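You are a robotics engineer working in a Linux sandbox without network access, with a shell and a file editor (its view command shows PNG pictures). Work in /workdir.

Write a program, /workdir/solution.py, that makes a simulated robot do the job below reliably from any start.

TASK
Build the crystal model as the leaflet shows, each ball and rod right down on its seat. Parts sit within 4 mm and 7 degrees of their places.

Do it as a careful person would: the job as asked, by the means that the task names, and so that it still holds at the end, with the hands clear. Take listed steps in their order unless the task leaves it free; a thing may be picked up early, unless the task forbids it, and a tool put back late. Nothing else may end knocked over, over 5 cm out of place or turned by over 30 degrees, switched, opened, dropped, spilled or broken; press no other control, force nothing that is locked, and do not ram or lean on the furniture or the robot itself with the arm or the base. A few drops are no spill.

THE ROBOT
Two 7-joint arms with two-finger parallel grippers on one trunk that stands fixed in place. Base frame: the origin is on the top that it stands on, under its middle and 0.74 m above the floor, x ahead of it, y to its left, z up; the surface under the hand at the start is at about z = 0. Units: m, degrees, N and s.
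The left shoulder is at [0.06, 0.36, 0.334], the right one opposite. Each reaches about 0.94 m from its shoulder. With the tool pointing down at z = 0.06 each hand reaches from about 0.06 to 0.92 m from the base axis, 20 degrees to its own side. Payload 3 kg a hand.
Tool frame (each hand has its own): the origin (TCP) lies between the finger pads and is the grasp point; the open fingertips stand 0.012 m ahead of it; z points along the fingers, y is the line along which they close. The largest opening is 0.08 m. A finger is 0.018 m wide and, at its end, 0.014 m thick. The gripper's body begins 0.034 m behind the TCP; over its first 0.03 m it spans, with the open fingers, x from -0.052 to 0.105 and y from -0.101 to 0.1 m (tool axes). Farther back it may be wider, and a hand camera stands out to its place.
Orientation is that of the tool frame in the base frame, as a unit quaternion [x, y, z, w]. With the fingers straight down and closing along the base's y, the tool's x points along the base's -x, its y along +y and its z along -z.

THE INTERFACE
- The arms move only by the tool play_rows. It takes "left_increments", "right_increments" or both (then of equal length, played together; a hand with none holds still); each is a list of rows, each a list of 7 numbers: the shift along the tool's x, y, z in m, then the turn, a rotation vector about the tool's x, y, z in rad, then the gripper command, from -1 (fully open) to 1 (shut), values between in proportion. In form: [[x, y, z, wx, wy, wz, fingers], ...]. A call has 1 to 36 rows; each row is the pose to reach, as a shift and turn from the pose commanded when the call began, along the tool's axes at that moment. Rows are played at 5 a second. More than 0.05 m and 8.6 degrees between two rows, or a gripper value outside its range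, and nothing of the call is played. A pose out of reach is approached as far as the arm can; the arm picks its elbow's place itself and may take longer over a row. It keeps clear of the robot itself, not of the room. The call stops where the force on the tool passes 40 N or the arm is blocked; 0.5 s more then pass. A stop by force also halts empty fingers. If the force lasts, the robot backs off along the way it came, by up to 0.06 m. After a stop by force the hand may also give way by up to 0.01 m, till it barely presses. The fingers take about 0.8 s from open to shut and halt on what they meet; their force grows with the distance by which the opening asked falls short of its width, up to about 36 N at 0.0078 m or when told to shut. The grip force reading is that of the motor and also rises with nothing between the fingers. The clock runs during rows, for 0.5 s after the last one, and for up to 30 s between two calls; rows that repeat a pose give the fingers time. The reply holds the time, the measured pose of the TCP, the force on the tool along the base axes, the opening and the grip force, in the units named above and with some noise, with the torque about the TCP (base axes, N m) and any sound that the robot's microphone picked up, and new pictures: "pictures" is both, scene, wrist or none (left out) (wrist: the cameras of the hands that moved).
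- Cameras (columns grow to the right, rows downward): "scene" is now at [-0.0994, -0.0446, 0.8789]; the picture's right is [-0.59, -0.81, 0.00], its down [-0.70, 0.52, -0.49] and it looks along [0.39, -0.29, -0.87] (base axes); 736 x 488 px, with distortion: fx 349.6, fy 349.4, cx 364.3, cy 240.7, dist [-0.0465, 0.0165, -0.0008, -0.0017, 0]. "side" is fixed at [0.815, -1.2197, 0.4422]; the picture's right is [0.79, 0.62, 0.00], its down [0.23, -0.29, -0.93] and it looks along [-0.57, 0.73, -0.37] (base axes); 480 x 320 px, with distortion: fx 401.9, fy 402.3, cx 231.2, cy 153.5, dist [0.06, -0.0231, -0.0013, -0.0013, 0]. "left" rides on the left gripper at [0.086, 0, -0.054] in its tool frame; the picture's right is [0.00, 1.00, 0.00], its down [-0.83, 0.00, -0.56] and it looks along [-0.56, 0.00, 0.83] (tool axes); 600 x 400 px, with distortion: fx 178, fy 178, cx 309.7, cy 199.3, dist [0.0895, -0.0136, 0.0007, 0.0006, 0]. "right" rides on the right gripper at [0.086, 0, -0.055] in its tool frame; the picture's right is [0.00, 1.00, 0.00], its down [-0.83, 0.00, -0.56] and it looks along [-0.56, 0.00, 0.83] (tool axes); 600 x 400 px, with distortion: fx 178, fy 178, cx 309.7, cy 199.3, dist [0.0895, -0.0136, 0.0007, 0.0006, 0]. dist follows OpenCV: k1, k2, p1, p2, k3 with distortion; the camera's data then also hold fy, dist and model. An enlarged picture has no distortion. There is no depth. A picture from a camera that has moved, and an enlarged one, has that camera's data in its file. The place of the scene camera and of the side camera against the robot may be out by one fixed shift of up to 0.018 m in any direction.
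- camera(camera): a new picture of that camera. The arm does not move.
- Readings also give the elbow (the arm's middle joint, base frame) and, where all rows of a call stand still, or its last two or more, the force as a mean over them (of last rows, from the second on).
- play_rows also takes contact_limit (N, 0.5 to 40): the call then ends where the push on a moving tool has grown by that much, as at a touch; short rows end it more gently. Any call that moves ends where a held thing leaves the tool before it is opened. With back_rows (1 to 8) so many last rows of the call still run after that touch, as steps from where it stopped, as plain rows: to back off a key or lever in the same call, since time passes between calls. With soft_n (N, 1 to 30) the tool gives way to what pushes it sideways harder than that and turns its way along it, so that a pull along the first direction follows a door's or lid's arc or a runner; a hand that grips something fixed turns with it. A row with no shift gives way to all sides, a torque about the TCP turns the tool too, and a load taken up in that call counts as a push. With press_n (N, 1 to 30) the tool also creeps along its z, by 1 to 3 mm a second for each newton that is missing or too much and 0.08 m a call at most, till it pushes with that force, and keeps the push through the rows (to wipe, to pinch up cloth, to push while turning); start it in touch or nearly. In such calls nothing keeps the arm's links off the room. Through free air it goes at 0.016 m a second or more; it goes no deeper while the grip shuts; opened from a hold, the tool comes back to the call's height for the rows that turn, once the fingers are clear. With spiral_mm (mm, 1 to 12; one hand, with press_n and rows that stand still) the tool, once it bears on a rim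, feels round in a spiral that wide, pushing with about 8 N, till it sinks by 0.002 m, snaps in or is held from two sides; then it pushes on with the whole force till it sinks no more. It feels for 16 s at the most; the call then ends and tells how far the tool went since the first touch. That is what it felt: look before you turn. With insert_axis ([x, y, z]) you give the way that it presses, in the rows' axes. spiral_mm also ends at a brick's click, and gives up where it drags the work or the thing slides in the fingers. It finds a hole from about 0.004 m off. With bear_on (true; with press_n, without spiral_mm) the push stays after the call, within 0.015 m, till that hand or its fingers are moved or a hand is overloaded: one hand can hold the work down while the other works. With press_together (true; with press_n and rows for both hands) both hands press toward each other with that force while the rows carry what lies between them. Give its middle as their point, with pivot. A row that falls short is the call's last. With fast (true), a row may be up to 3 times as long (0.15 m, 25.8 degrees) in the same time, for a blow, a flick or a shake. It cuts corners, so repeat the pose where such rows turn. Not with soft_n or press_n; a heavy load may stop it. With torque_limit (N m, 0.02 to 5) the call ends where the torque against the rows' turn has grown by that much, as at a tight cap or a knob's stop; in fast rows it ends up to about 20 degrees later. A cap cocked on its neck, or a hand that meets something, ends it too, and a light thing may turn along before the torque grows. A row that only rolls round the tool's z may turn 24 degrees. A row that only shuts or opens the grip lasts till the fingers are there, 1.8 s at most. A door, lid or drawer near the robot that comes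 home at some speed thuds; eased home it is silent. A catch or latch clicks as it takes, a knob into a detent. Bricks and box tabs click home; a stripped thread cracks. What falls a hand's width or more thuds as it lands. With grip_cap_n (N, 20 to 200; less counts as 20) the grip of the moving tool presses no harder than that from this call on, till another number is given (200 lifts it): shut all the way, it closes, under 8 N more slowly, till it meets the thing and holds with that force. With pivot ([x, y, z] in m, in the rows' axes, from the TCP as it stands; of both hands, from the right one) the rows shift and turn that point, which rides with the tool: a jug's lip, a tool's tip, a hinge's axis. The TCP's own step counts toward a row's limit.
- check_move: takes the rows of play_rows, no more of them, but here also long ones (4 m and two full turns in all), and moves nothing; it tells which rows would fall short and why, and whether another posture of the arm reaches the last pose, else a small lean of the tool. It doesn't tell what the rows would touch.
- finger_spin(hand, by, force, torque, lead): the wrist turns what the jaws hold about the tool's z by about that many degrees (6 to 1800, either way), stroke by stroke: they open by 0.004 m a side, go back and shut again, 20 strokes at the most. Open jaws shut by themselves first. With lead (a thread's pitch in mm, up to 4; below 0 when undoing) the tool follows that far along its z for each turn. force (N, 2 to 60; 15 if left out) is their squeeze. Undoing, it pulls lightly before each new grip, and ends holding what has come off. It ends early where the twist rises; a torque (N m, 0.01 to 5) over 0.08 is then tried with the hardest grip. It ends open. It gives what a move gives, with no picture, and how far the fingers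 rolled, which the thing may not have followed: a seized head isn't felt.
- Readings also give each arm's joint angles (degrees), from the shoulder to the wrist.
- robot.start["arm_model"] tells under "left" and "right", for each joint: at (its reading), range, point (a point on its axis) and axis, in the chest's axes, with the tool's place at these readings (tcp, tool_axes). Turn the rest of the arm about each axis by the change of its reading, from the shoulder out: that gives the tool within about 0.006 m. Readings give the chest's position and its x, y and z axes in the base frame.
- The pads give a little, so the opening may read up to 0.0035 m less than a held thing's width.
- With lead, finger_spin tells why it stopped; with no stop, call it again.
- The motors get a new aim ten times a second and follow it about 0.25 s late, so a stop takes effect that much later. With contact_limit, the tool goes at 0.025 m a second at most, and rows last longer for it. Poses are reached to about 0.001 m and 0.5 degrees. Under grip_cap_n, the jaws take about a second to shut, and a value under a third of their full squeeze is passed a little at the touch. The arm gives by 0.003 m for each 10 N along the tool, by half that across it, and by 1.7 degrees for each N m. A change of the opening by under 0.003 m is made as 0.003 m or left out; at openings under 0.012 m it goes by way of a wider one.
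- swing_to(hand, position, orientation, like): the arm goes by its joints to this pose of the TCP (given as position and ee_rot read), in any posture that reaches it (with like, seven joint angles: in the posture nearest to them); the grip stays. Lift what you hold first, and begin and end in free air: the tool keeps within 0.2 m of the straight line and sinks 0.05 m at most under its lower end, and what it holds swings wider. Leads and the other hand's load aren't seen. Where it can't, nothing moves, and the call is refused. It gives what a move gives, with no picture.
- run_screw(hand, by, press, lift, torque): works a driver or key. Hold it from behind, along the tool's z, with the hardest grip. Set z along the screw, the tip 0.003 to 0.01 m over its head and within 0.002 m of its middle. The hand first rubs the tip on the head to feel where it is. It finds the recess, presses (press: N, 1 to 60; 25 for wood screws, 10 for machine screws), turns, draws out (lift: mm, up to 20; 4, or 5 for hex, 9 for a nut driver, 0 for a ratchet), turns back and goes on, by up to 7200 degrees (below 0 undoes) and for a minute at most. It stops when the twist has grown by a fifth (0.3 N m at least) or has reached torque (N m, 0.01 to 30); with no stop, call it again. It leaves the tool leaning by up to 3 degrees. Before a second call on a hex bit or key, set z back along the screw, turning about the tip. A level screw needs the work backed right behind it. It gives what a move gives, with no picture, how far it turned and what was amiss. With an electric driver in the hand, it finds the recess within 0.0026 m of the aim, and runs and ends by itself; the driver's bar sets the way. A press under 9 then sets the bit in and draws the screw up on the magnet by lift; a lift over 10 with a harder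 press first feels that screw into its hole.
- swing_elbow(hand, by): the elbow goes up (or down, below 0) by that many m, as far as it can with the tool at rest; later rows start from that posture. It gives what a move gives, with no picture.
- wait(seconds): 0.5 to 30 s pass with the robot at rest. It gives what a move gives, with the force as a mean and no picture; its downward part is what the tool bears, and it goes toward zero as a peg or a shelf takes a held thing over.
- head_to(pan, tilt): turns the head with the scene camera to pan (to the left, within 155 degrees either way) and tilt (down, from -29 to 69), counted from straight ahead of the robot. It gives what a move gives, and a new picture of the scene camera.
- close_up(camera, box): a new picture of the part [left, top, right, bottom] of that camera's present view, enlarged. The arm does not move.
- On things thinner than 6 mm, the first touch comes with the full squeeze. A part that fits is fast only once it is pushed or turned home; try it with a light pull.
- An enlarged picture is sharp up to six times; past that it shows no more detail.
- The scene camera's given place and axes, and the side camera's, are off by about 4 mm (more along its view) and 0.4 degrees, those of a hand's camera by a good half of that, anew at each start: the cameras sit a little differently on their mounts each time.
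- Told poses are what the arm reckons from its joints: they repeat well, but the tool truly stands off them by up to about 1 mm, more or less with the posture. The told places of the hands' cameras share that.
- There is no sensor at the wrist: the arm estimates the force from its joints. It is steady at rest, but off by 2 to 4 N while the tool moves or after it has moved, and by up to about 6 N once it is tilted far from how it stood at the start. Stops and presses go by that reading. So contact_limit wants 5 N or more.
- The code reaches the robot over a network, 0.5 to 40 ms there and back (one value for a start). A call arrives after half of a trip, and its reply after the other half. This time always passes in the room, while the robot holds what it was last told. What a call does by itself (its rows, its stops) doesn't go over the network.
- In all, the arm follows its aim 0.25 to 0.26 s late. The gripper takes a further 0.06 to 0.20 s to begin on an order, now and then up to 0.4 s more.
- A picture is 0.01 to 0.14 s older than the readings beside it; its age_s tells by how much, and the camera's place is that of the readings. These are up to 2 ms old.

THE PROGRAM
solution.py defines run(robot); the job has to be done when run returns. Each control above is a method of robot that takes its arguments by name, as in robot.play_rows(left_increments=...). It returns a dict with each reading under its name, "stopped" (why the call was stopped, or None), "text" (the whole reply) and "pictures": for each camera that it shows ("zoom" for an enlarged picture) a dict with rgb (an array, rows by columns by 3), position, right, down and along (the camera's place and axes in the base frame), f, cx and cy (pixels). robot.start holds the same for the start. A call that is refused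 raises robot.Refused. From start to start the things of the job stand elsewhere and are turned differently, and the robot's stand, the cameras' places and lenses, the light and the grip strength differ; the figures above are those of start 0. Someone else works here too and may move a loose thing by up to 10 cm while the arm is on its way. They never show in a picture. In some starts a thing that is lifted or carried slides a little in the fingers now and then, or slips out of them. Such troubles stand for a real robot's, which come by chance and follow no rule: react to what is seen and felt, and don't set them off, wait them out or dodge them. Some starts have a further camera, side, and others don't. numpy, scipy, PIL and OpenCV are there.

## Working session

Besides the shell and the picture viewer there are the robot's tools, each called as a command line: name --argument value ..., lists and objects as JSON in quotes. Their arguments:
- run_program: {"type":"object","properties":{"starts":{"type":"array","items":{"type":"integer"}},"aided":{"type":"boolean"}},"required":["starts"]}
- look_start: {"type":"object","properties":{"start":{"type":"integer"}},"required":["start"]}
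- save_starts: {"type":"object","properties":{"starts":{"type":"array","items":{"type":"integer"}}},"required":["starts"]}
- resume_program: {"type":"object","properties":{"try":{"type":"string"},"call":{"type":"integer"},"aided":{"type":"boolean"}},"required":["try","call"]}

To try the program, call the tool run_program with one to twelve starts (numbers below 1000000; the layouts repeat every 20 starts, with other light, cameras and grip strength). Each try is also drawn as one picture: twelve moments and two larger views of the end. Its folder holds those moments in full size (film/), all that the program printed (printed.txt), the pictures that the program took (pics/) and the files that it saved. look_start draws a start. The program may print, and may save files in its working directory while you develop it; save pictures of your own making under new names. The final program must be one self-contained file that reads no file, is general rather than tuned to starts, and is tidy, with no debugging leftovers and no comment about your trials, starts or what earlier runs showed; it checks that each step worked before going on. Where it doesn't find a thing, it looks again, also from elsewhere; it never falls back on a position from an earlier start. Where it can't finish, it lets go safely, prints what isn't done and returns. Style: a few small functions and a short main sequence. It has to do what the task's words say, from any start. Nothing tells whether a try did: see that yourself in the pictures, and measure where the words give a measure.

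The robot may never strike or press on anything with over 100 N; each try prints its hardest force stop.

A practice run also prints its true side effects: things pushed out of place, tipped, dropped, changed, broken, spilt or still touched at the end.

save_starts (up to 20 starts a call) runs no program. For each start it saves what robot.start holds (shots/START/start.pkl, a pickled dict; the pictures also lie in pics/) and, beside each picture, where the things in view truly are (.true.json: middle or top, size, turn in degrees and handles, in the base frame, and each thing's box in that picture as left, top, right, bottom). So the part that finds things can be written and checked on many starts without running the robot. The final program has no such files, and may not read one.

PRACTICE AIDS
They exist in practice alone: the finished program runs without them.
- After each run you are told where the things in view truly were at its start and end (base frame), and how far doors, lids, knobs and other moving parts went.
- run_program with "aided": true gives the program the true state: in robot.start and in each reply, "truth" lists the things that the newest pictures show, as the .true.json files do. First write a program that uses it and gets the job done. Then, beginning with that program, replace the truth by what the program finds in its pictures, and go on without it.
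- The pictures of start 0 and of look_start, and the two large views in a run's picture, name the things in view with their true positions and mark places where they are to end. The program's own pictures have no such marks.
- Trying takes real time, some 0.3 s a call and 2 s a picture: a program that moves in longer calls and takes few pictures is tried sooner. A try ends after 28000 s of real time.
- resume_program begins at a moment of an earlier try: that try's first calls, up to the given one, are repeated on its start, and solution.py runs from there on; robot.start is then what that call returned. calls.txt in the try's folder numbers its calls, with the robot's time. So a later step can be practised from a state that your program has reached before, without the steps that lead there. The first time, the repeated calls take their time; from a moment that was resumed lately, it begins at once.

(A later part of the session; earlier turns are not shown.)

```bash
cd /workdir; cat src/a_shapes.py src/b_vision.py
```

```text
"""Build the barium titanate model of the leaflet with the right arm and its hand camera.

Every thing is a known shape whose pose is fitted to its outline in enlarged pictures. The same shapes serve to
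choose grips and ways that touch nothing else. Units are m, degrees and N; poses are in the robot's base frame.
"""
import itertools
from contextlib import suppress
from dataclasses import dataclass, field

import cv2
import numpy as np
from scipy.spatial.transform import Rotation as Rot

UP = np.array([0.0, 0.0, 1.0])


# ---------------------------------------------------------------- geometry

def norm(v):
    return np.linalg.norm(v, axis=-1)


def unit(v):
    return v / np.maximum(norm(v), 1e-12)[..., None]


def turn(axis, degrees):
    return Rot.from_euler(axis, degrees, degrees=True).as_matrix()


def angle(a, b):
    return np.degrees(np.arctan2(norm(np.cross(a, b)), np.sum(a * b, axis=-1)))


def heading(v):
    return np.degrees(np.arctan2(v[..., 1], v[..., 0]))


def align(a, b):
    """The smallest rotation that takes direction a to direction b."""
    return Rot.from_rotvec(unit(np.cross(a, b) + [1e-9, 0, 0]) * np.radians(angle(a, b))).as_matrix()


def directions(step):
    """Directions about that many degrees apart, all round."""
    k = np.arange(int(41253 / step ** 2)) + 0.5
    z = 1 - 2 * k / len(k)
    return np.vstack([UP, np.c_[np.sqrt(1 - z * z) * np.cos(2.39996 * k), np.sqrt(1 - z * z) * np.sin(2.39996 * k), z]])


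def spokes(ways, n):
    """n directions square to each of these ways."""
    first = unit(np.cross(ways, [0.3, 0.9, 0.1]))
    return np.stack([np.cos(a) * first + np.sin(a) * np.cross(ways, first) for a in np.arange(n) * 2 * np.pi / n], -2)


def lathe(profile, at=(0, 0), n=24):
    a = np.linspace(0, 2 * np.pi, n, endpoint=False)
    return np.vstack([np.c_[at[0] + r * np.cos(a), at[1] + r * np.sin(a), np.full(n, z)] for r, z in profile])


def globe(r, half):
    latitude = np.linspace(-1, 1, 25) * np.arcsin(half / r)
    return lathe(zip(r * np.cos(latitude), r * np.sin(latitude)), n=48)


def block(low, high):
    return np.array(list(itertools.product(*zip(low, high))), float)


def beads(a, b, r, step=0.006):
    """A row of spheres (x, y, z, radius) from a to b."""
    n = int(norm(np.subtract(b, a)) / step) + 2
    return np.c_[np.linspace(a, b, n), np.full(n, r)]


# ---------------------------------------------------------------- the kit

@dataclass
class Shape:
    solids: list                # convex point clouds, each with its tone
    marks: list                 # flat figures, each with its tone and the way it faces along z
    beads: np.ndarray           # spheres that fill it, to keep clear of
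    width: float = 0.0          # between the fingers
    foot: float = 0.0           # from its origin down to the end that goes onto the seat
    hold: float = 0.0           # from its origin up to where it is gripped
    colour: str = ''
    radius: float = 0.0         # of its ball
    stems: tuple = ()           # spans along z of bare shaft
    box: np.ndarray = None      # the low and high corner of a slab


def ball_shape(colour, r, flat=None):
    """A ball; one that is flat at this distance from its middle has a bore."""
    mouths = [(lathe([(0.0038, s * 0.0155)]), 'dark', s) for s in (1, -1) if flat]
    return Shape([(globe(r, flat or r), colour)], mouths, np.array([[0, 0, 0, r]]), 2 * r, flat or r, 0, colour, r)


def rod_shape(low, high, tips, colour='', r=0.0, hold=0.0):
    """A shaft from low to high with thinner tips of the given lengths, and maybe a ball at its origin."""
    solids, shoulders = [(lathe([(0.005, low), (0.005, high)]), 'metal')], []
    for end, tip in zip((low, high), (-tips[0], tips[1])):
        if tip:
            profile = [(0.0035, end), (0.0035, end + tip - np.sign(tip) * 0.001), (0.0025, end + tip)]
            solids.append((lathe(profile), 'metal'))
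            shoulders += [(lathe([(0.005, end)]), 'metal', np.sign(tip))] * bool(hold)
    filling = beads([0, 0, low - tips[0] + 0.005], [0, 0, high + tips[1] - 0.005], 0.005)
    if r:
        solids.append((globe(r, r), colour))
        filling = np.vstack([filling, [0, 0, 0, r]])
    stems = [(a, b) for a, b in ((low, -r), (r, high)) if b - a > 0.02]
    return Shape(solids, shoulders, filling, 0.01 if hold else 2 * r, tips[0] - low, hold, colour, r, stems)


def slab_shape(x, y, top, tone, holes=(), solids=(), filling=()):
    rim = np.array([(-x, -y, top), (x, -y, top), (x, y, top), (-x, y, top)])
    marks = [(rim, tone, 1)] + [(lathe([(0.004, top)], at), 'dark', 1) for at in holes]
    filling = np.vstack([beads(rim[i - 1], rim[i], -0.002, 0.012) for i in range(4)] + list(filling))
    return Shape(list(solids), marks, filling, box=np.array([(-x, -y, 0), (x, y, top)]))


def base_plate():
    pegs = [lathe([(0.0035, 0.024), (0.0035, 0.035), (0.0025, 0.036)], at) for at in CORNERS + MIDDLE]
    collars = [lathe([(0.0075, BASE_TOP), (0.0075, 0.024)], at) for at in CORNERS + MIDDLE]
    return slab_shape(0.1, 0.1, BASE_TOP, 'light', EDGES, [(cloud, 'metal') for cloud in pegs + collars],
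                [[[*at, z, 0.005] for at in CORNERS + MIDDLE for z in (0.025, 0.031)]])


def square_frame():
    ends = [(CORNERS[i - 1], CORNERS[i]) for i in range(4)]
    bars = [block([*np.minimum(a, b) - 0.0037, -0.0036], [*np.maximum(a, b) + 0.0037, 0.0036]) for a, b in ends]
    eyes = [lathe([(0.0095, -0.0039), (0.0095, 0.0039)], at) for at in CORNERS]
    filling = [beads([*a, 0], [*b, 0], 0.0055) for a, b in ends] + [[[*at, 0, 0.01] for at in CORNERS]]
    return Shape([(cloud, 'metal') for cloud in bars + eyes], [], np.vstack(filling), 0.008, 0.004)


CORNERS = [(0.07, 0.07), (-0.07, 0.07), (-0.07, -0.07), (0.07, -0.07)]
EDGES = [(0.07, 0), (0, 0.07), (-0.07, 0), (0, -0.07)]
MIDDLE = [(0, 0)]
RACK_HOLES = [(x, y) for x in (-0.06, 0.06) for y in (-0.09, -0.03, 0.03, 0.09)] + MIDDLE
RACK_TOP, TRAY_TOP, BASE_TOP, RAIL_TOP = 0.025, 0.008, 0.022, 0.017
SHAPES = {
    'green': ball_shape('green', 0.019),
    'red': ball_shape('red', 0.018),
    'blue': ball_shape('blue', 0.013),
    'green ball': ball_shape('green', 0.019, 0.0165),
    'red ball': ball_shape('red', 0.018, 0.0165),
    'stemmed ball': rod_shape(-0.089, 0, (0.012, 0), 'red', 0.018),
    'centre rod': rod_shape(-0.0535, 0.0535, (0.014, 0.014), 'blue', 0.013, hold=0.041),
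    'corner rod': rod_shape(-0.0495, 0.0495, (0.018, 0.018), hold=0.039),
    'frame': square_frame(),
    'base': base_plate(),
    'rack': slab_shape(0.09, 0.12, RACK_TOP, 'light', RACK_HOLES),
    'tray': slab_shape(0.145, 0.135, TRAY_TOP, 'wood',
                 filling=[beads((-0.14, y, 0.012), (0.02, y, 0.012), 0.003) for y in (-0.045, 0.045)]),
    'leaflet': slab_shape(0.14, 0.3, 0.1, 'light'),
}


@dataclass(frozen=True)
class Seat:
    kind: str
    spot: tuple                 # of the seated part's origin, in the axes of its plate
    depth: float                # how far the part sinks from its first touch
    plate: str


def seats(kind, spots, z, depth, plate='base'):
    return [Seat(kind, (*at, z), depth, plate) for at in spots]


LEAFLET = [
    seats('green ball', CORNERS, 0.0405, 0.012) + seats('red ball', MIDDLE, 0.0405, 0.012),
    seats('centre rod', MIDDLE, 0.1105, 0.014),
    seats('stemmed ball', EDGES, 0.111, 0.012),
    seats('corner rod', CORNERS, 0.1065, 0.018),
    seats('frame', MIDDLE, 0.16, 0.018),
    seats('green ball', CORNERS, 0.1805, 0.01) + seats('red ball', MIDDLE, 0.1805, 0.014),
]
SPARE = [                       # where a part can be set down on the way
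    *seats('stemmed ball', RACK_HOLES, 0.114, 0.012, 'rack'), *seats('corner rod', RACK_HOLES, 0.0745, 0.018, 'rack'),
    *seats('centre rod', RACK_HOLES, 0.0785, 0.014, 'rack'), *seats('frame', [(-0.058, 0)], 0.021, 0.008, 'tray'),
    *(seat for kind in ('green ball', 'red ball') for seat in seats(kind, [(-0.03, 0), (-0.085, 0)], 0.0245, 0.008, 'tray'))]


@dataclass(eq=False)
class Thing:
    kind: str
    p: np.ndarray
    R: np.ndarray = field(default_factory=lambda: np.eye(3))

    @property
    def shape(self):
        return SHAPES[self.kind]

    @property
    def axis(self):
        return self.R[:, 2]

    def at(self, local):
        return self.p + np.asarray(local) @ self.R.T

    def local(self, points):
        return (points - self.p) @ self.R

    def beads(self):
        return np.c_[self.at(self.shape.beads[:, :3]), self.shape.beads[:, 3]]

    def moved(self, p, R=np.eye(3)):
        """The same thing, carried along by a frame at p with axes R."""
        return Thing(self.kind, p + R @ self.p, R @ self.R)

    def turned(self, R):
        return Thing(self.kind, self.p, R @ self.R)

    def copy(self):
        return self.turned(np.eye(3))

    def seen_from(self, p, R):
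        return Thing(self.kind, (self.p - p) @ R, R.T @ self.R)


def extent(thing, margin=0.008):
    spheres = thing.beads()
    return block(np.min(spheres[:, :3] - spheres[:, 3:], axis=0) - margin,
                 np.max(spheres[:, :3] + spheres[:, 3:], axis=0) + margin)


def box_distance(points, box):
    return norm(np.maximum(np.maximum(box[0] - points, points - box[1]), 0))


def distance(a, b):
    """The room between two things; below 0 where the first cuts into the second."""
    own, other = a.beads(), b.beads()
    room = np.min(norm(own[:, None, :3] - other[:, :3]) - own[:, 3:] - other[:, 3])
    return room if b.shape.box is None else min(room, np.min(box_distance(b.local(own[:, :3]), b.shape.box) - own[:, 3]))


def hand_boxes(gap):
    """The gripper in its own axes, as pairs of low and high corners; the fingers come first."""
    w = gap / 2
    fingers = [((-0.009, w, -0.008), (0.009, w + 0.014, 0.012)), ((-0.011, w, -0.034), (0.011, w + 0.027, -0.008))]
    fingers += [((a[0], -b[1], a[2]), (b[0], -a[1], b[2])) for a, b in fingers]
    return np.array(fingers + [
        ((-0.023, -0.103, -0.05), (0.023, 0.103, -0.034)), ((-0.027, -0.103, -0.07), (0.027, 0.103, -0.05)),
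        ((-0.032, -0.103, -0.115), (0.032, 0.103, -0.07)), ((-0.053, -0.017, -0.086), (-0.029, 0.017, -0.043)),
        ((0.074, -0.014, -0.083), (0.11, 0.014, -0.047)), ((0.03, -0.01, -0.098), (0.08, 0.01, -0.066)),
        ((-0.045, -0.09, -0.165), (0.045, 0.045, -0.105)), ((-0.06, -0.06, -0.29), (0.06, 0.06, -0.165))])


# ---------------------------------------------------------------- pictures

# Weights of log red, green and blue that give more on a surface of that tone than beside it.
TINTS = {'green': (-0.5, 1, -0.5), 'red': (1, -1, 0), 'blue': (-0.5, -0.5, 1), 'wood': (1, -0.5, -0.5),
         'light': (1, 0, 0), 'dark': (-0.4, -0.4, -0.2), 'metal': (0, 0, 0)}
CHROMA = {'green': (-0.6, -0.42), 'red': (1.0, -0.08), 'blue': (-0.35, 0.53)}      # log red/green, log blue/green


def camera_pose(picture):
    axes = np.array([picture[k] for k in ('right', 'down', 'along')]).T
    return np.array(picture['position']), Rot.from_matrix(axes).as_matrix()


class View:
    """An undistorted picture. mount corrects the camera's told place: a shift and a turn in its own axes."""

    def __init__(self, picture, mount, fingers=()):
        soft = cv2.GaussianBlur(picture['rgb'].astype('f4'), (0, 0), 0.8)
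        self.root, self.log = np.sqrt(soft), np.log(soft + 4)
        self.size = np.array(soft.shape[1::-1])
        self.f, self.centre = picture['f'], np.array([picture['cx'], picture['cy']])
        self.told, self.fingers = camera_pose(picture), fingers
        self.remount(mount)

    def remount(self, mount):
        self.p = self.told[0] + self.told[1] @ mount[:3]
        self.R = self.told[1] @ Rot.from_rotvec(mount[3:]).as_matrix()

    def project(self, points):
        q = (points - self.p) @ self.R
        depth = np.maximum(q[..., 2], 0.005)
        return self.centre + self.f * q[..., :2] / depth[..., None], depth

    def rays(self, uv):
        return unit(np.c_[(uv - self.centre) / self.f, np.ones(len(uv))]) @ self.R.T

    def shows(self, uv, margin=3):
        return np.all((uv >= margin) & (uv <= self.size - 1 - margin), axis=-1)

    def tint(self, tone):
        return self.log @ np.float32(TINTS[tone])

    def patches(self, colour):
        chroma = self.log[..., ::2] - self.log[..., 1:2] + [0, 0.08]
        a, b = np.array(CHROMA[colour]) / norm(np.array(CHROMA[colour])) ** 2
        return (chroma @ [a, b] - 0.6 * np.abs(chroma @ [-b, a]) > 0.48).astype('u1')

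    def sample(self, image, uv):
        flat = uv.reshape(-1, 2).astype('f4')
        grid = np.resize(flat, (len(flat) // 1000 + 1, 1000, 2))
        values = cv2.remap(image, grid, None, cv2.INTER_LINEAR, borderMode=cv2.BORDER_REPLICATE)
        return values.reshape(-1, *image.shape[2:])[:len(flat)].reshape(uv.shape[:-1] + image.shape[2:])

    def hull(self, cloud):
        """The corners of a convex cloud's outline, in space and in the picture."""
        uv = self.project(cloud)[0]
        corners = cv2.convexHull(uv.astype('f4'), returnPoints=False).ravel()
        return cloud[corners], uv[corners]

    def cover(self, things):
        """A test of which points of a thing show in the picture, with these things and the fingers in the way."""
        nearest, owner = np.full(self.size[::-1], 9.0, 'f4'), np.full(self.size[::-1], -2, 'f4')
        clouds = [(i, t.at(cloud)) for i, t in enumerate(things) for cloud, _ in t.shape.solids]
        clouds = [(self.project(c)[1].min(), i, c) for i, c in clouds + [(-2, cloud) for cloud in self.fingers]]
        for depth, i, cloud in sorted((c for c in clouds if c[0] > 0.01), key=lambda c: -c[0]):
            corners = np.round(self.hull(cloud)[1]).astype('i4')
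            for image, value in ((nearest, float(depth)), (owner, i)):
                cv2.polylines(cv2.fillConvexPoly(image, corners, value), [corners], True, value, 4)
        slabs = [t for t in things if t.kind in ('base', 'rack')]

        def seen(thing, points):
            uv, depth = self.project(points)
            u, v = np.moveaxis(np.clip(np.round(uv), 0, self.size - 1).astype(int), -1, 0)
            own = owner[v, u] == (things.index(thing) if thing in things else -1)
            clear = self.shows(uv) & (own | (nearest[v, u] > depth))
            for slab in slabs:
                eye, q, (x, y, top) = slab.local(self.p), slab.local(points), slab.shape.box[1]
                crossing = eye + (q - eye) * (eye[2] - top) / np.maximum(eye[2] - q[..., 2:], 1e-6)
                clear &= (q[..., 2] > top - 0.001) | np.any(np.abs(crossing[..., :2]) > (x, y), axis=-1)
            return clear

        return seen

    def contrast(self, uv, normal, span):
        """How plainly an edge across the normal shows within span of each point, from 0 to 1."""
        along = normal[..., ::-1] * [1, -1]
        across, beside = (norm(self.sample(self.root, uv + span * d) - self.sample(self.root, uv - span * d))
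                          for d in (normal, along))
        plain = np.maximum(across - beside, 0)
        return plain / (plain + 0.6)

    def edges(self, uv, normal, reach, tints):
        """How far along its normal the likeliest edge lies from each point, and its strength."""
        t = np.arange(-np.ceil(reach) - 1, np.ceil(reach) + 1.1, 0.5)
        lines = uv[:, None] + t[:, None] * normal[:, None]
        along = (normal[:, ::-1] * [1, -1])[:, None]
        profile = sum(self.sample(self.root, lines + k * along) for k in (-1.5, 0, 1.5)) / 3
        slope = profile[:, 2:] - profile[:, :-2]
        strength = norm(slope) * (np.sum(slope / (profile[:, 1:-1] + 1) * tints[:, None], axis=2) <= 0)
        before, here, after = strength[:, :-2], strength[:, 1:-1], strength[:, 2:]
        merit = (here >= before) * (here > after) * here / (here + 0.8) * np.exp(-(t[2:-2] / reach) ** 2)
        best = np.arange(len(uv)), merit.argmax(axis=1)
        bend = np.maximum(2 * here[best] - before[best] - after[best], 1e-6)
        offset = t[2:-2][best[1]] + np.clip(0.25 * (after[best] - before[best]) / bend, -0.25, 0.25)
        return offset, here[best] * (merit[best] > 0)


def within(polygon, uv, margin=0.0):
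    sides = unit(np.roll(polygon, -1, axis=0) - polygon)[:, ::-1] * [1, -1]
    return np.max(uv @ sides.T - np.sum(sides * polygon, axis=1), axis=1) < margin


def outline(view, thing, seen):
    """Rows for the visible points of a thing's outline and marks: place, normal in the picture, tone and piece."""
    shape, rows = thing.shape, [np.zeros((0, 7))]
    hulls = [(cloud[:, 2].mean(), view.hull(thing.at(cloud))[1]) for cloud, _ in shape.solids]
    for i, (cloud, tone, side) in enumerate([(*solid, 0) for solid in shape.solids] + shape.marks):
        if side and shape.box is None and side * unit(view.p - thing.at(cloud[0])) @ thing.axis < 0.3:
            continue
        points, corners = view.hull(thing.at(cloud))
        depth = view.project(points)[1]
        if depth.max() < 0.02 or np.any(corners.min(axis=0) > view.size) or np.any(corners.max(axis=0) < 0):
            continue
        sides = np.roll(points, -1, axis=0) - points
        ends = np.r_[0, np.cumsum(norm(sides))]
        s = np.linspace(0, ends[-1], int(np.clip(ends[-1] * view.f / depth.mean() / 4, 16, 300)), endpoint=False)
        k = np.searchsorted(ends, s, 'right') - 1
        P = points[k] + (s - ends[k])[:, None] * unit(sides)[k]
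        uv, keep = view.project(P)[0], seen(thing, P)
        for j, (z, hull) in enumerate(hulls):
            if j != i and side * (z - cloud[0, 2]) >= 0:
                keep &= ~within(hull, uv, 1.0)
        normal = unit(view.project(P + 0.001 * unit(sides)[k])[0] - uv)[:, ::-1] * [1, -1]
        rows.append(np.c_[P, normal, np.tile([list(TINTS).index(tone), i], (len(P), 1))][keep])
    return np.vstack(rows)


def edge_equations(view, things, seen, reach, near):
    """For each outline point: its edge's offset and the reach in pixels, its weight, piece, and how motions shift it."""
    rows = np.vstack([outline(view, thing, seen) + np.eye(7)[6] * 100 * i for i, thing in enumerate(things)])
    if near is not None:
        rows = rows[norm(rows[:, :3] - near) < 0.026]
    if len(rows) < 8:
        return None
    P, normal, tones = rows[:, :3], rows[:, 3:5], np.eye(len(TINTS))[rows[:, 5].astype(int)]
    uv, depth = view.project(P)
    zoom, piece = view.f / depth, rows[:, 6].astype(int)
    reach = max(1.5, reach * np.median(zoom))
    offset, strength = view.edges(uv, normal, reach, tones @ list(TINTS.values()))
    weight = np.clip(strength / 0.3 - 0.5, 0, 1) * 15 / (np.bincount(piece)[piece] + 30) / (0.16 + (0.00015 * zoom) ** 2)
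    slant = np.sum((uv - view.centre) * normal, axis=1) / view.f
    push = (np.c_[normal, -slant] * zoom[:, None]) @ view.R.T
    effect = np.c_[push, np.cross(P - things[0].p, push), -push @ view.R, -np.cross(P - view.p, push) @ view.R,
                   tones * zoom[:, None]]
    return offset, np.full(len(P), reach), weight, piece, effect


def fit(things, views, scene, shift, twist, reach=0.003, axes=np.eye(3), mount=None, near=None):
    """Move things, as one body, onto their edges in the views; return the share of their outline that lies on one.

    shift (m) and twist (degrees) tell how far they may be off along and about the axes. A given mount is refined too.
    Where near is given, only the outline close to that point counts. The edges of each tone may all lie a little
    inside or outside, as shiny rims do. In the share, small pieces count almost as much as large ones.
    """
    covers = [view.cover(scene) for view in views]
    spread = np.r_[np.ones(3) * shift, np.ones(3) * np.radians(twist),
                   np.repeat([0.0025, 0.004], 3) * (mount is not None), np.full(len(TINTS), 0.00015)]
    scale = np.diag(spread)
    scale[:6, :6] = np.kron(np.eye(2), axes) * spread[:6]
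    total = 0 * spread
    for width in np.geomspace(reach, 0.0004, 7):
        found = [e for e in (edge_equations(v, things, seen, width, near) for v, seen in zip(views, covers)) if e]
        if not found:
            return 0.0
        offset, pixels, weight, piece, effect = (np.concatenate(column) for column in zip(*found))
        effect, step = effect @ scale, 0 * spread
        for _ in range(6):
            miss = offset - effect @ step
            w = weight / (1 + (miss / (0.35 * pixels)) ** 2) ** 2
            step = np.linalg.solve(effect.T * w @ effect + np.eye(len(step)), effect.T * w @ offset - total)
        total[:12], motion = total[:12] + step[:12], scale @ step
        pivot, R = things[0].p, Rot.from_rotvec(motion[3:6]).as_matrix()
        for thing in things:
            thing.p, thing.R = pivot + motion[:3] + R @ (thing.p - pivot), R @ thing.R
        if mount is not None:
            mount += motion[6:12]
            for view in views:
                view.remount(mount)
    return np.average((weight > 0) & (np.abs(miss) < 0.6 * pixels), weights=1 / (np.bincount(piece)[piece] + 20))
```

```bash
cd /workdir; cat src/c_find.py src/d_arm.py
```

```text
# ---------------------------------------------------------------- finding things

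AREA = np.array([[0.02, -1.16], [0.66, 0.1]])       # the part of the table that is searched
CELL = 0.002
WAYS = directions(2)


def contours(mask):
    return cv2.findContours(mask, cv2.RETR_EXTERNAL, cv2.CHAIN_APPROX_NONE)[0]


def ball_sights(view, colour):
    """The direction and angular radius of each round patch of that colour."""
    mask, sights = view.patches(colour), []
    for contour in contours(mask) if colour == 'blue' else ():      # its shaft cuts into the blue ball's patch
        cv2.fillConvexPoly(mask, cv2.convexHull(contour), 1)
    for contour in contours(mask):
        area, rim = cv2.contourArea(contour), view.rays(contour[view.shows(contour, 1)].astype(float))
        if area < 50 or len(rim) < 20:
            continue
        inside = cv2.distanceTransform(cv2.drawContours(0 * mask, [contour], 0, 1, -1), cv2.DIST_L2, 5)
        while inside.max() > max(4, 0.1 * np.sqrt(area)):
            _, size, _, peak = cv2.minMaxLoc(inside)
            cv2.circle(inside, peak, int(1.5 * size), 0, -1)
            way = view.rays(np.array([peak], float))[0]
            radius = np.percentile(angle(rim, way), 100 * min(0.7, 3 * size / len(rim)))
            for slack in (0.3, 0.2, 0.12, 0.08, 0.07, 0.07):
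                near = np.abs(angle(rim, way) - radius) < slack * radius
                if near.sum() > 8:
                    plane = np.linalg.lstsq(rim[near], np.ones(near.sum()), rcond=None)[0]
                    way, radius = unit(plane), np.degrees(np.arccos(min(1 - 1e-9, 1 / norm(plane))))
            sectors = np.unique(np.argmax(rim[near] @ spokes(way, 24).T, axis=1))
            if len(sectors) > 11 and all(angle(way, w) > 0.5 * r for w, r in sights):
                sights.append((way, 1.04 * radius + np.degrees(1 / view.f)))      # a ball's rim mirrors its surroundings
    return sights


def find_balls(views, colour):
    """Where balls of that colour are, each seen in at least two views."""
    shape = SHAPES[colour]
    sights = [(v, way, shape.radius / np.sin(np.radians(radius)))
              for v in views for way, radius in ball_sights(v, colour)]
    if not sights:
        return []
    eyes, ways, ranges = (np.array(column) for column in zip(*[(v.p, way, far) for v, way, far in sights]))
    guesses = []
    for i, j in itertools.combinations(range(len(sights)), 2):
        if norm(eyes[i] - eyes[j]) > 0.03 and angle(ways[i], ways[j]) > 6:
            s, t = np.linalg.lstsq(np.c_[ways[i], -ways[j]], eyes[j] - eyes[i], rcond=None)[0]
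            p = (eyes[i] + s * ways[i] + eyes[j] + t * ways[j]) / 2
            misfit = np.hypot(norm(np.cross(p - eyes, ways)) / 0.004, (norm(p - eyes) / ranges - 1) / 0.11)
            if max(misfit[i], misfit[j]) < 1 and 0.005 < p[2] < 0.215:
                guesses.append((np.maximum(1 - misfit ** 2, 0), p, [i, j]))
    found, free = [], np.ones(len(sights), bool)
    for votes, p, pair in sorted(guesses, key=lambda g: -g[0].sum()):
        if free[pair].all() and all(norm(p - t.p) > 1.5 * shape.radius for t in found):
            free &= votes == 0
            found.append(Thing(colour, p))
    return found


def aloft(points, scene):
    """Which points lie above the table and the plates."""
    plates = [t for t in scene if t.shape.box is not None]
    return np.all([points[:, 2] > -0.003] + [box_distance(t.local(points + 0.003 * UP), t.shape.box) > 0 for t in plates], axis=0)


def shaft_contrast(views, scene, a, b):
    """How plainly both sides of a shaft show, for each pair of end points a and b."""
    points = a[:, None] + np.linspace(0.04, 0.96, 12)[:, None] * (b - a)[:, None]
    total, count = 0, 4
    for view in views:
        side = 0.005 * unit(np.cross((b - a)[:, None], points - view.p))
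        left, right = view.project(points + side)[0], view.project(points - side)[0]
        width, normal = norm(left - right), unit(left - right)
        seen = view.cover(scene)(None, points) & (norm(left[:, :1] - left[:, -1:]) > 2 * width)
        span = np.maximum(0.12 * width, 1.2)[..., None]
        plain = np.sqrt(view.contrast(left, normal, span) * view.contrast(right, normal, span))
        total, count = total + np.sum(seen * plain, axis=1), count + seen.sum(axis=1)
    return total / count


def aim_stem(part, views, scene, ways):
    """The rod turned about its ball to those of these ways that the views bear out best."""
    scene, guesses = scene + [Thing(part.shape.colour, part.p)], []
    merit = np.mean([shaft_contrast(views, scene, part.p + low * ways, part.p + high * ways)
                     for low, high in part.shape.stems], axis=0)
    for _ in range(5):
        way = ways[merit.argmax()]
        merit[angle(ways, way) < 5] = -1
        guesses.append(part.turned(align(part.axis, way)))
    return guesses


def streak_rods(view, views, scene):
    """Corner rods that would explain the plainest straight streaks of a view, each after how well it would."""
    lines = cv2.createLineSegmentDetector().detect(np.uint8(view.root.mean(axis=2) * 16))[0]
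    ends = np.zeros((0, 2, 2)) if lines is None else lines.reshape(-1, 2, 2)
    rays = view.rays(ends[norm(ends[:, 0] - ends[:, 1]) > view.f / 30].reshape(-1, 2)).reshape(-1, 2, 3)
    across = unit(np.cross(rays[:, :1], rays[:, 1:])) * 0.005 / view.p[2]
    rays = np.vstack([rays + k * across for k in np.linspace(-1.2, 1.2, 9)])
    rays = rays[np.all(rays[..., 2] < -0.3, axis=1)]
    if not len(rays):
        return

    def reach(ray, z):
        return view.p + ray * (z - view.p[2]) / ray[..., 2:]

    merit = shaft_contrast([view], scene, reach(rays[:, 0], 0.03), reach(rays[:, 1], 0.03))
    heights = np.array(list(itertools.product(np.arange(0.005, 0.16, 0.004), repeat=2)))
    for _ in range(8):
        pair = rays[merit.argmax()]
        merit[angle(rays, pair).max(axis=1) < 2.5] = -1
        a, b = reach(pair[0], heights[:, :1]), reach(pair[1], heights[:, 1:])
        likely = (np.abs(norm(a - b) - 0.085) < 0.055) & (heights.min(axis=1) < 0.08) & aloft(a, scene) & aloft(b, scene)
        if likely.any():
            plain = shaft_contrast(views, scene, a[likely], b[likely])
            a, b = a[likely][plain.argmax()], b[likely][plain.argmax()]
            yield plain.max(), Thing('corner rod', (a + b) / 2, align(UP, (a - b) * np.sign(a[2] - b[2] + 1e-9)))


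def find_shafts(views, scene):
    """What may be corner rods that lie or lean anywhere, each after its share of outline; the likeliest first."""
    def free(rod, others):
        return all(distance(rod, thing) > -0.003 for thing in others)

    found = []
    for _, rod in sorted((g for view in views for g in streak_rods(view, views, scene)), key=lambda g: -g[0]):
        slid = [rod.moved(slide * rod.axis) for slide in np.arange(-0.04, 0.041, 0.008)]
        if len(found) < 7 and free(rod, [other for _, other in found]):
            shares = [(fit([t], views, scene + [t], 0.004, 3, 0.004), t) for t in slid if free(t, scene)]
            found += sorted((pair for pair in shares if free(pair[1], scene)), key=lambda pair: -pair[0])[:1]
    return sorted(found, key=lambda pair: -pair[0])


def aim_bore(part, views, scene, ways):
    """The ball turned to the one of these ways in which the mouth of its bore shows best, and how well it does."""
    total, count, around, colour = 0, 0.7, spokes(ways, 8), part.shape.colour
    for view in views:
        glow = view.log[..., 1 if colour == 'green' else 0] + 0.7 * view.tint(colour)
        facing = ways @ unit(view.p - part.p)
        mouth = part.p + 0.0158 * np.sign(facing)[:, None] * ways
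        seen = np.clip((np.abs(facing) - 0.3) / 0.3, 0, 1) * view.cover(scene + [part])(part, mouth)
        inner, outer = (view.sample(glow, view.project(mouth[:, None] + r * around)[0]) for r in (0.0022, 0.0058))
        darker = np.clip(np.sort(outer - inner, axis=1)[:, :6], -0.5, 0.8).mean(axis=1)
        total, count = total + seen * darker, count + seen
    merit = total / count
    return part.turned(align(part.axis, ways[merit.argmax()])), merit.max()


def identify(ball, views, scene):
    """The part that a coloured ball belongs to, as it lies among the other things of the scene; or None."""
    if fit([ball], views, scene + [ball], 0.003, 0) < 0.3:
        return None
    upright = Thing({'green': 'green ball', 'red': 'red ball', 'blue': 'centre rod'}[ball.kind], ball.p)
    if not upright.shape.stems:
        bored, plain = aim_bore(upright, views, scene, WAYS[WAYS[:, 2] >= 0])
        if plain > 0.15 or ball.kind == 'green':
            part = upright if angle(bored.axis, UP) < 12 else bored
            fit([part], views, scene + [part], 0.002, 4 * (part is bored))
            return part
        upright.kind = 'stemmed ball'
    tips = ball.p - upright.shape.foot * WAYS
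    resting = aloft(tips, scene) & (tips[:, 2] < 0.065) & (WAYS[:, 2] > (-0.3 if ball.kind == 'red' else 0))
    guesses = aim_stem(upright, views, scene, WAYS[resting]) if resting.any() else []
    shares = {guess: fit([guess], views, scene + [guess], 0.002, 4) for guess in guesses}
    if tips[0, 2] > -0.004:
        shares[upright] = fit([upright], views, scene + [upright], 0.002, 0) + 0.08
    return max(shares, key=shares.get, default=None)


def plan_edges(views, z, tone):
    """The edges of that tone as they lie in the level plane at height z: a map of capped gradients."""
    x, y = (np.arange(low, high, CELL) for low, high in AREA.T)
    grid = np.stack([*np.meshgrid(x, y), np.full((len(y), len(x)), z)], axis=-1)
    total, count = 0, 0.5
    for view in views:
        uv = view.project(grid)[0]
        plan = cv2.GaussianBlur(view.sample(view.tint(tone), uv), (0, 0), 0.8)
        slope = np.dstack(np.gradient(plan)[::-1])
        seen = view.shows(uv, 6)[..., None]
        total, count = total + seen * slope / (norm(slope)[..., None] + 0.03), count + seen
    return (total / count).astype('f4')


def square_guesses(edges, rectangles, count=3):
    """The best places and turns for nested rectangles (half length, half width, 1 if the tone lies inside else -1)."""
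    half = int(max(np.hypot(x, y) for x, y, _ in rectangles) / CELL) + 2
    padded = cv2.copyMakeBorder(edges, half, half, half, half, cv2.BORDER_CONSTANT)
    best, yaws = np.zeros(edges.shape[:2]), np.zeros(edges.shape[:2])
    for yaw in np.arange(0, 90 if rectangles[0][0] == rectangles[0][1] else 180, 2.0):
        template, R = np.zeros((2 * half + 1, 2 * half + 1, 2), 'f4'), turn('z', yaw)[:2, :2]
        for x, y, sign in rectangles:
            corners = np.array([(-x, -y), (x, -y), (x, y), (-x, y)]) @ R.T / CELL + half
            for a, b in zip(corners, np.roll(corners, -1, axis=0)):
                u, v = np.round(np.linspace(a, b, 200)).astype(int).T
                template[v, u] = sign * unit(b - a)[::-1] * [-1, 1]
        merit = cv2.matchTemplate(padded, template, cv2.TM_CCORR) / np.sum(template ** 2)
        best, yaws = np.maximum(best, merit), np.where(merit > best, yaw, yaws)
    for _ in range(count):
        _, _, _, (u, v) = cv2.minMaxLoc(best)
        yield AREA[0] + CELL * np.array([u, v]), yaws[v, u]
        cv2.circle(best, (u, v), 4, 0, -1)


def find_square(views, kind, scene):
    """Find the base, the rack or the tray; or None."""
    rim, tone, _ = SHAPES[kind].marks[0]
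    guesses = [Thing(kind, np.r_[xy, 0], turn('z', (yaw + 90) % 180 - 90))
               for xy, yaw in square_guesses(plan_edges(views, rim[2, 2], tone), [(*rim[2, :2], 1)])]
    shares = [fit([guess], views, scene, (0.004, 0.004, 0.0007), (0, 0, 2), 0.005) for guess in guesses]
    return guesses[np.argmax(shares)] if max(shares) > 0.4 else None


def find_frame(views, scene):
    """Find the frame on its rails, or else lying level or aslant at another height; or None."""
    found = []
    for z in (0.021, 0.004, 0.012, 0.03, 0.04, 0.05, 0.135, 0.15, 0.16, 0.17, 0.18):
        for xy, yaw in square_guesses(plan_edges(views, z + 0.002, 'dark'), [(0.074, 0.074, 1), (0.066, 0.066, -1)], 2):
            frame = Thing('frame', np.r_[xy, z], turn('z', yaw))
            tilt = 5 if found else 0.05
            share = [fit([frame], views, scene, (0.004, 0.004, tilt / 500), (tilt, tilt, 2), r) for r in (0.008, 0.003)][-1]
            if share > 0.75:
                return frame
            found.append((share, frame))
    share, frame = max(found, key=lambda pair: pair[0])
    return frame if share > 0.45 else None


# ---------------------------------------------------------------- the arm

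SHOULDER = np.array([0.06, -0.36, 0.0])
DOWN = turn('y', 180)
WRIST = 0.207                   # from the TCP back to the wrist


class Trouble(Exception):
    """A step did not go as planned."""


def tool(yaw, tilt=0.0):
    """The fingers point down, then lean by tilt with the camera's side up."""
    return turn('z', yaw) @ DOWN @ turn('y', tilt)


def raised(pose, height):
    return pose[0] + height * UP, pose[1]


def radius(p):
    """The distance from the arm's column."""
    return norm((p - SHOULDER)[..., :2])


def wrist_yaw(p, R):
    """How far the hand is turned about the upright against its bearing from the arm's column."""
    upright = R @ DOWN.T
    yaw = np.arctan2(upright[..., 1, 0] - upright[..., 0, 1], upright[..., 0, 0] + upright[..., 1, 1])
    return (np.degrees(yaw) - heading(p - SHOULDER) + 135) % 360 - 135


def posture(p, R):
    """A pose as its distance and bearing from the arm's column, its yaw against that bearing, and its lean."""
    bearing, yaw = heading(p - SHOULDER), wrist_yaw(p, R)
    return np.r_[radius(p), bearing, yaw, Rot.from_matrix(turn('z', -bearing - yaw) @ R @ DOWN.T).as_rotvec()]


def sweep(start, goal, z):
    """Poses at height z from above one pose to above another, round the column and within the wrist's travel."""
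    a, b = posture(*start), posture(*goal)
    least = min([0.29] + [radius(p - WRIST * R[:, 2]) for p, R in (start, goal)])
    count = int(max(norm(goal[0] - start[0]) / 0.03, abs(b[1] + b[2] - a[1] - a[2]) / 12, norm(b[3:] - a[3:]) / 0.2))
    poses = []
    for r, bearing, yaw, *lean in np.linspace(a, b, count + 2):
        R, out = turn('z', bearing + yaw) @ Rot.from_rotvec(lean).as_matrix() @ DOWN, turn('z', bearing)[:, 0]
        p = SHOULDER + r * out + z * UP
        poses.append((p + out * max(0.0, least - radius(p - WRIST * R[:, 2])), R))
    return poses


class Arm:
    """The right arm with its camera, and what it holds (in the tool's axes)."""

    def __init__(self, robot):
        self.robot, self.state = robot, robot.start
        self.opening, self.load, self.mount = 0.08, None, np.zeros(6)
        self.lens = robot.start['pictures'].get('right') or robot.camera(camera='right')['pictures']['right']
        self.eye = Thing('camera', *camera_pose(self.lens)).seen_from(*self.pose)

    @property
    def pose(self):
        return np.array(self.state['right_position']), Rot.from_quat(self.state['right_ee_rot']).as_matrix()

    @property
    def gap(self):
        return self.state['right_finger_gap']

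    def held(self):
        return [self.load.moved(*self.pose)] if self.load else []

    def note(self, reply):
        """Take in the readings after a move."""
        self.state = reply
        if self.load and self.gap < 0.4 * self.load.shape.width:
            kind, self.load = self.load.kind, None
            raise Trouble(f'the {kind} slipped out of the fingers')

    def rows(self, poses):
        p0, R0 = self.pose
        fingers = float(np.clip(1 - self.opening / 0.04, -1, 1))
        return [[*((p - p0) @ R0).tolist(), *Rot.from_matrix(R0.T @ R).as_rotvec().tolist(), fingers] for p, R in poses]

    def play(self, poses, **limits):
        self.note(self.robot.play_rows(right_increments=self.rows(poses), **limits))

    def follow(self, poses, step=0.04, **limits):
        """Go through the poses, by at most step a row, and come to rest; returns why it was stopped, if it was."""
        steps = []
        for (p0, R0), (p1, R1) in zip([self.pose] + poses, poses):
            spin = Rot.from_matrix(R0.T @ R1).as_rotvec()
            n = int(max(norm(p1 - p0) / step, np.degrees(norm(spin)) / 7)) + 1
            steps += [(p0 + (p1 - p0) * k / n, R0 @ Rot.from_rotvec(spin * k / n).as_matrix()) for k in range(1, n + 1)]
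        steps.append(steps[-1])
        while steps:
            turned = np.array([norm(row[3:6]) for row in self.rows(steps[:36])])
            count = int(np.argmax(np.r_[turned > 2.8, True]))
            self.play(steps[:count], **limits)
            if self.state['stopped']:
                return self.state['stopped']
            p, R = steps[count - 1]
            if 'out of reach' in self.state['text'] and norm(self.pose[0] - p) + 0.1 * norm((self.pose[1] - R).ravel()) > 0.005:
                raise Trouble('a pose was out of reach')
            steps = steps[count:]
        return None

    def move(self, poses, step=0.04, **limits):
        stopped = self.follow(poses, step, **limits)
        if stopped:
            raise Trouble(f'a move was stopped: {stopped}')

    def reaches(self, poses):
        """Whether the arm can go through these poses from where it is."""
        keys = [poses[i] for i in np.unique(np.linspace(0, len(poses) - 1, 36).round().astype(int))]
        try:
            return 'every row is in reach' in self.robot.check_move(right_increments=self.rows(keys))['text']
        except self.robot.Refused:
            return False

    def unwind(self, beyond):
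        """When the upper arm has rolled beyond that angle, rise and take up an easy posture again."""
        if abs(self.state['right_joint angles'][2]) > beyond:
            self.move([raised(self.pose, max(0.0, 0.38 - self.pose[0][2]))])
            try:
                self.note(self.robot.swing_to(hand='right', position=[0.43, -0.55, 0.38], like=[-27, -10, 0, 122, 0, 86, -27],
                                              orientation=Rot.from_matrix(tool(0, 19)).as_quat().tolist()))
            except self.robot.Refused:
                pass

    def grip(self, opening):
        self.opening = opening
        self.play([self.pose] * 2)

    def picture(self, box):
        p, R = self.pose
        fingers = [p + block(*corners) @ R.T for corners in hand_boxes(self.gap)[:5]]
        reply = self.robot.close_up(camera='right', box=[int(edge) for edge in box])
        return View(reply['pictures']['zoom'], self.mount, fingers)

    def look(self, points, margin=6):
        """An enlarged picture of the part of the camera's view that holds these points."""
        q = self.eye.moved(*self.pose).local(points)
        xy = np.clip(q[:, :2] / np.maximum(q[:, 2:], 0.01), -1.5, 1.5)
        squared, k = np.sum(xy ** 2, axis=1, keepdims=True), self.lens.get('dist', (0, 0))
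        uv = self.lens['f'] * xy * (1 + k[0] * squared + k[1] * squared ** 2) + [self.lens['cx'], self.lens['cy']]
        size = np.array(self.lens['rgb'].shape[1::-1])
        low, high = np.clip(uv.min(axis=0) - margin, 0, size), np.clip(uv.max(axis=0) + margin, 0, size)
        half = size * np.clip(np.max((high - low) / size), 1 / 6, 1) / 2
        middle = np.clip((low + high) / 2, half, size - half)
        return self.picture([*(middle - half), *(middle + half)])

    def viewpoint(self, target, yaw, tilt, distance):
        """The pose from which the camera has the target a little above the middle of its picture."""
        R = tool(yaw, tilt)
        return target - R @ (self.eye.p + distance * self.eye.R @ unit(np.array([0, -0.4, 1]))), R
```

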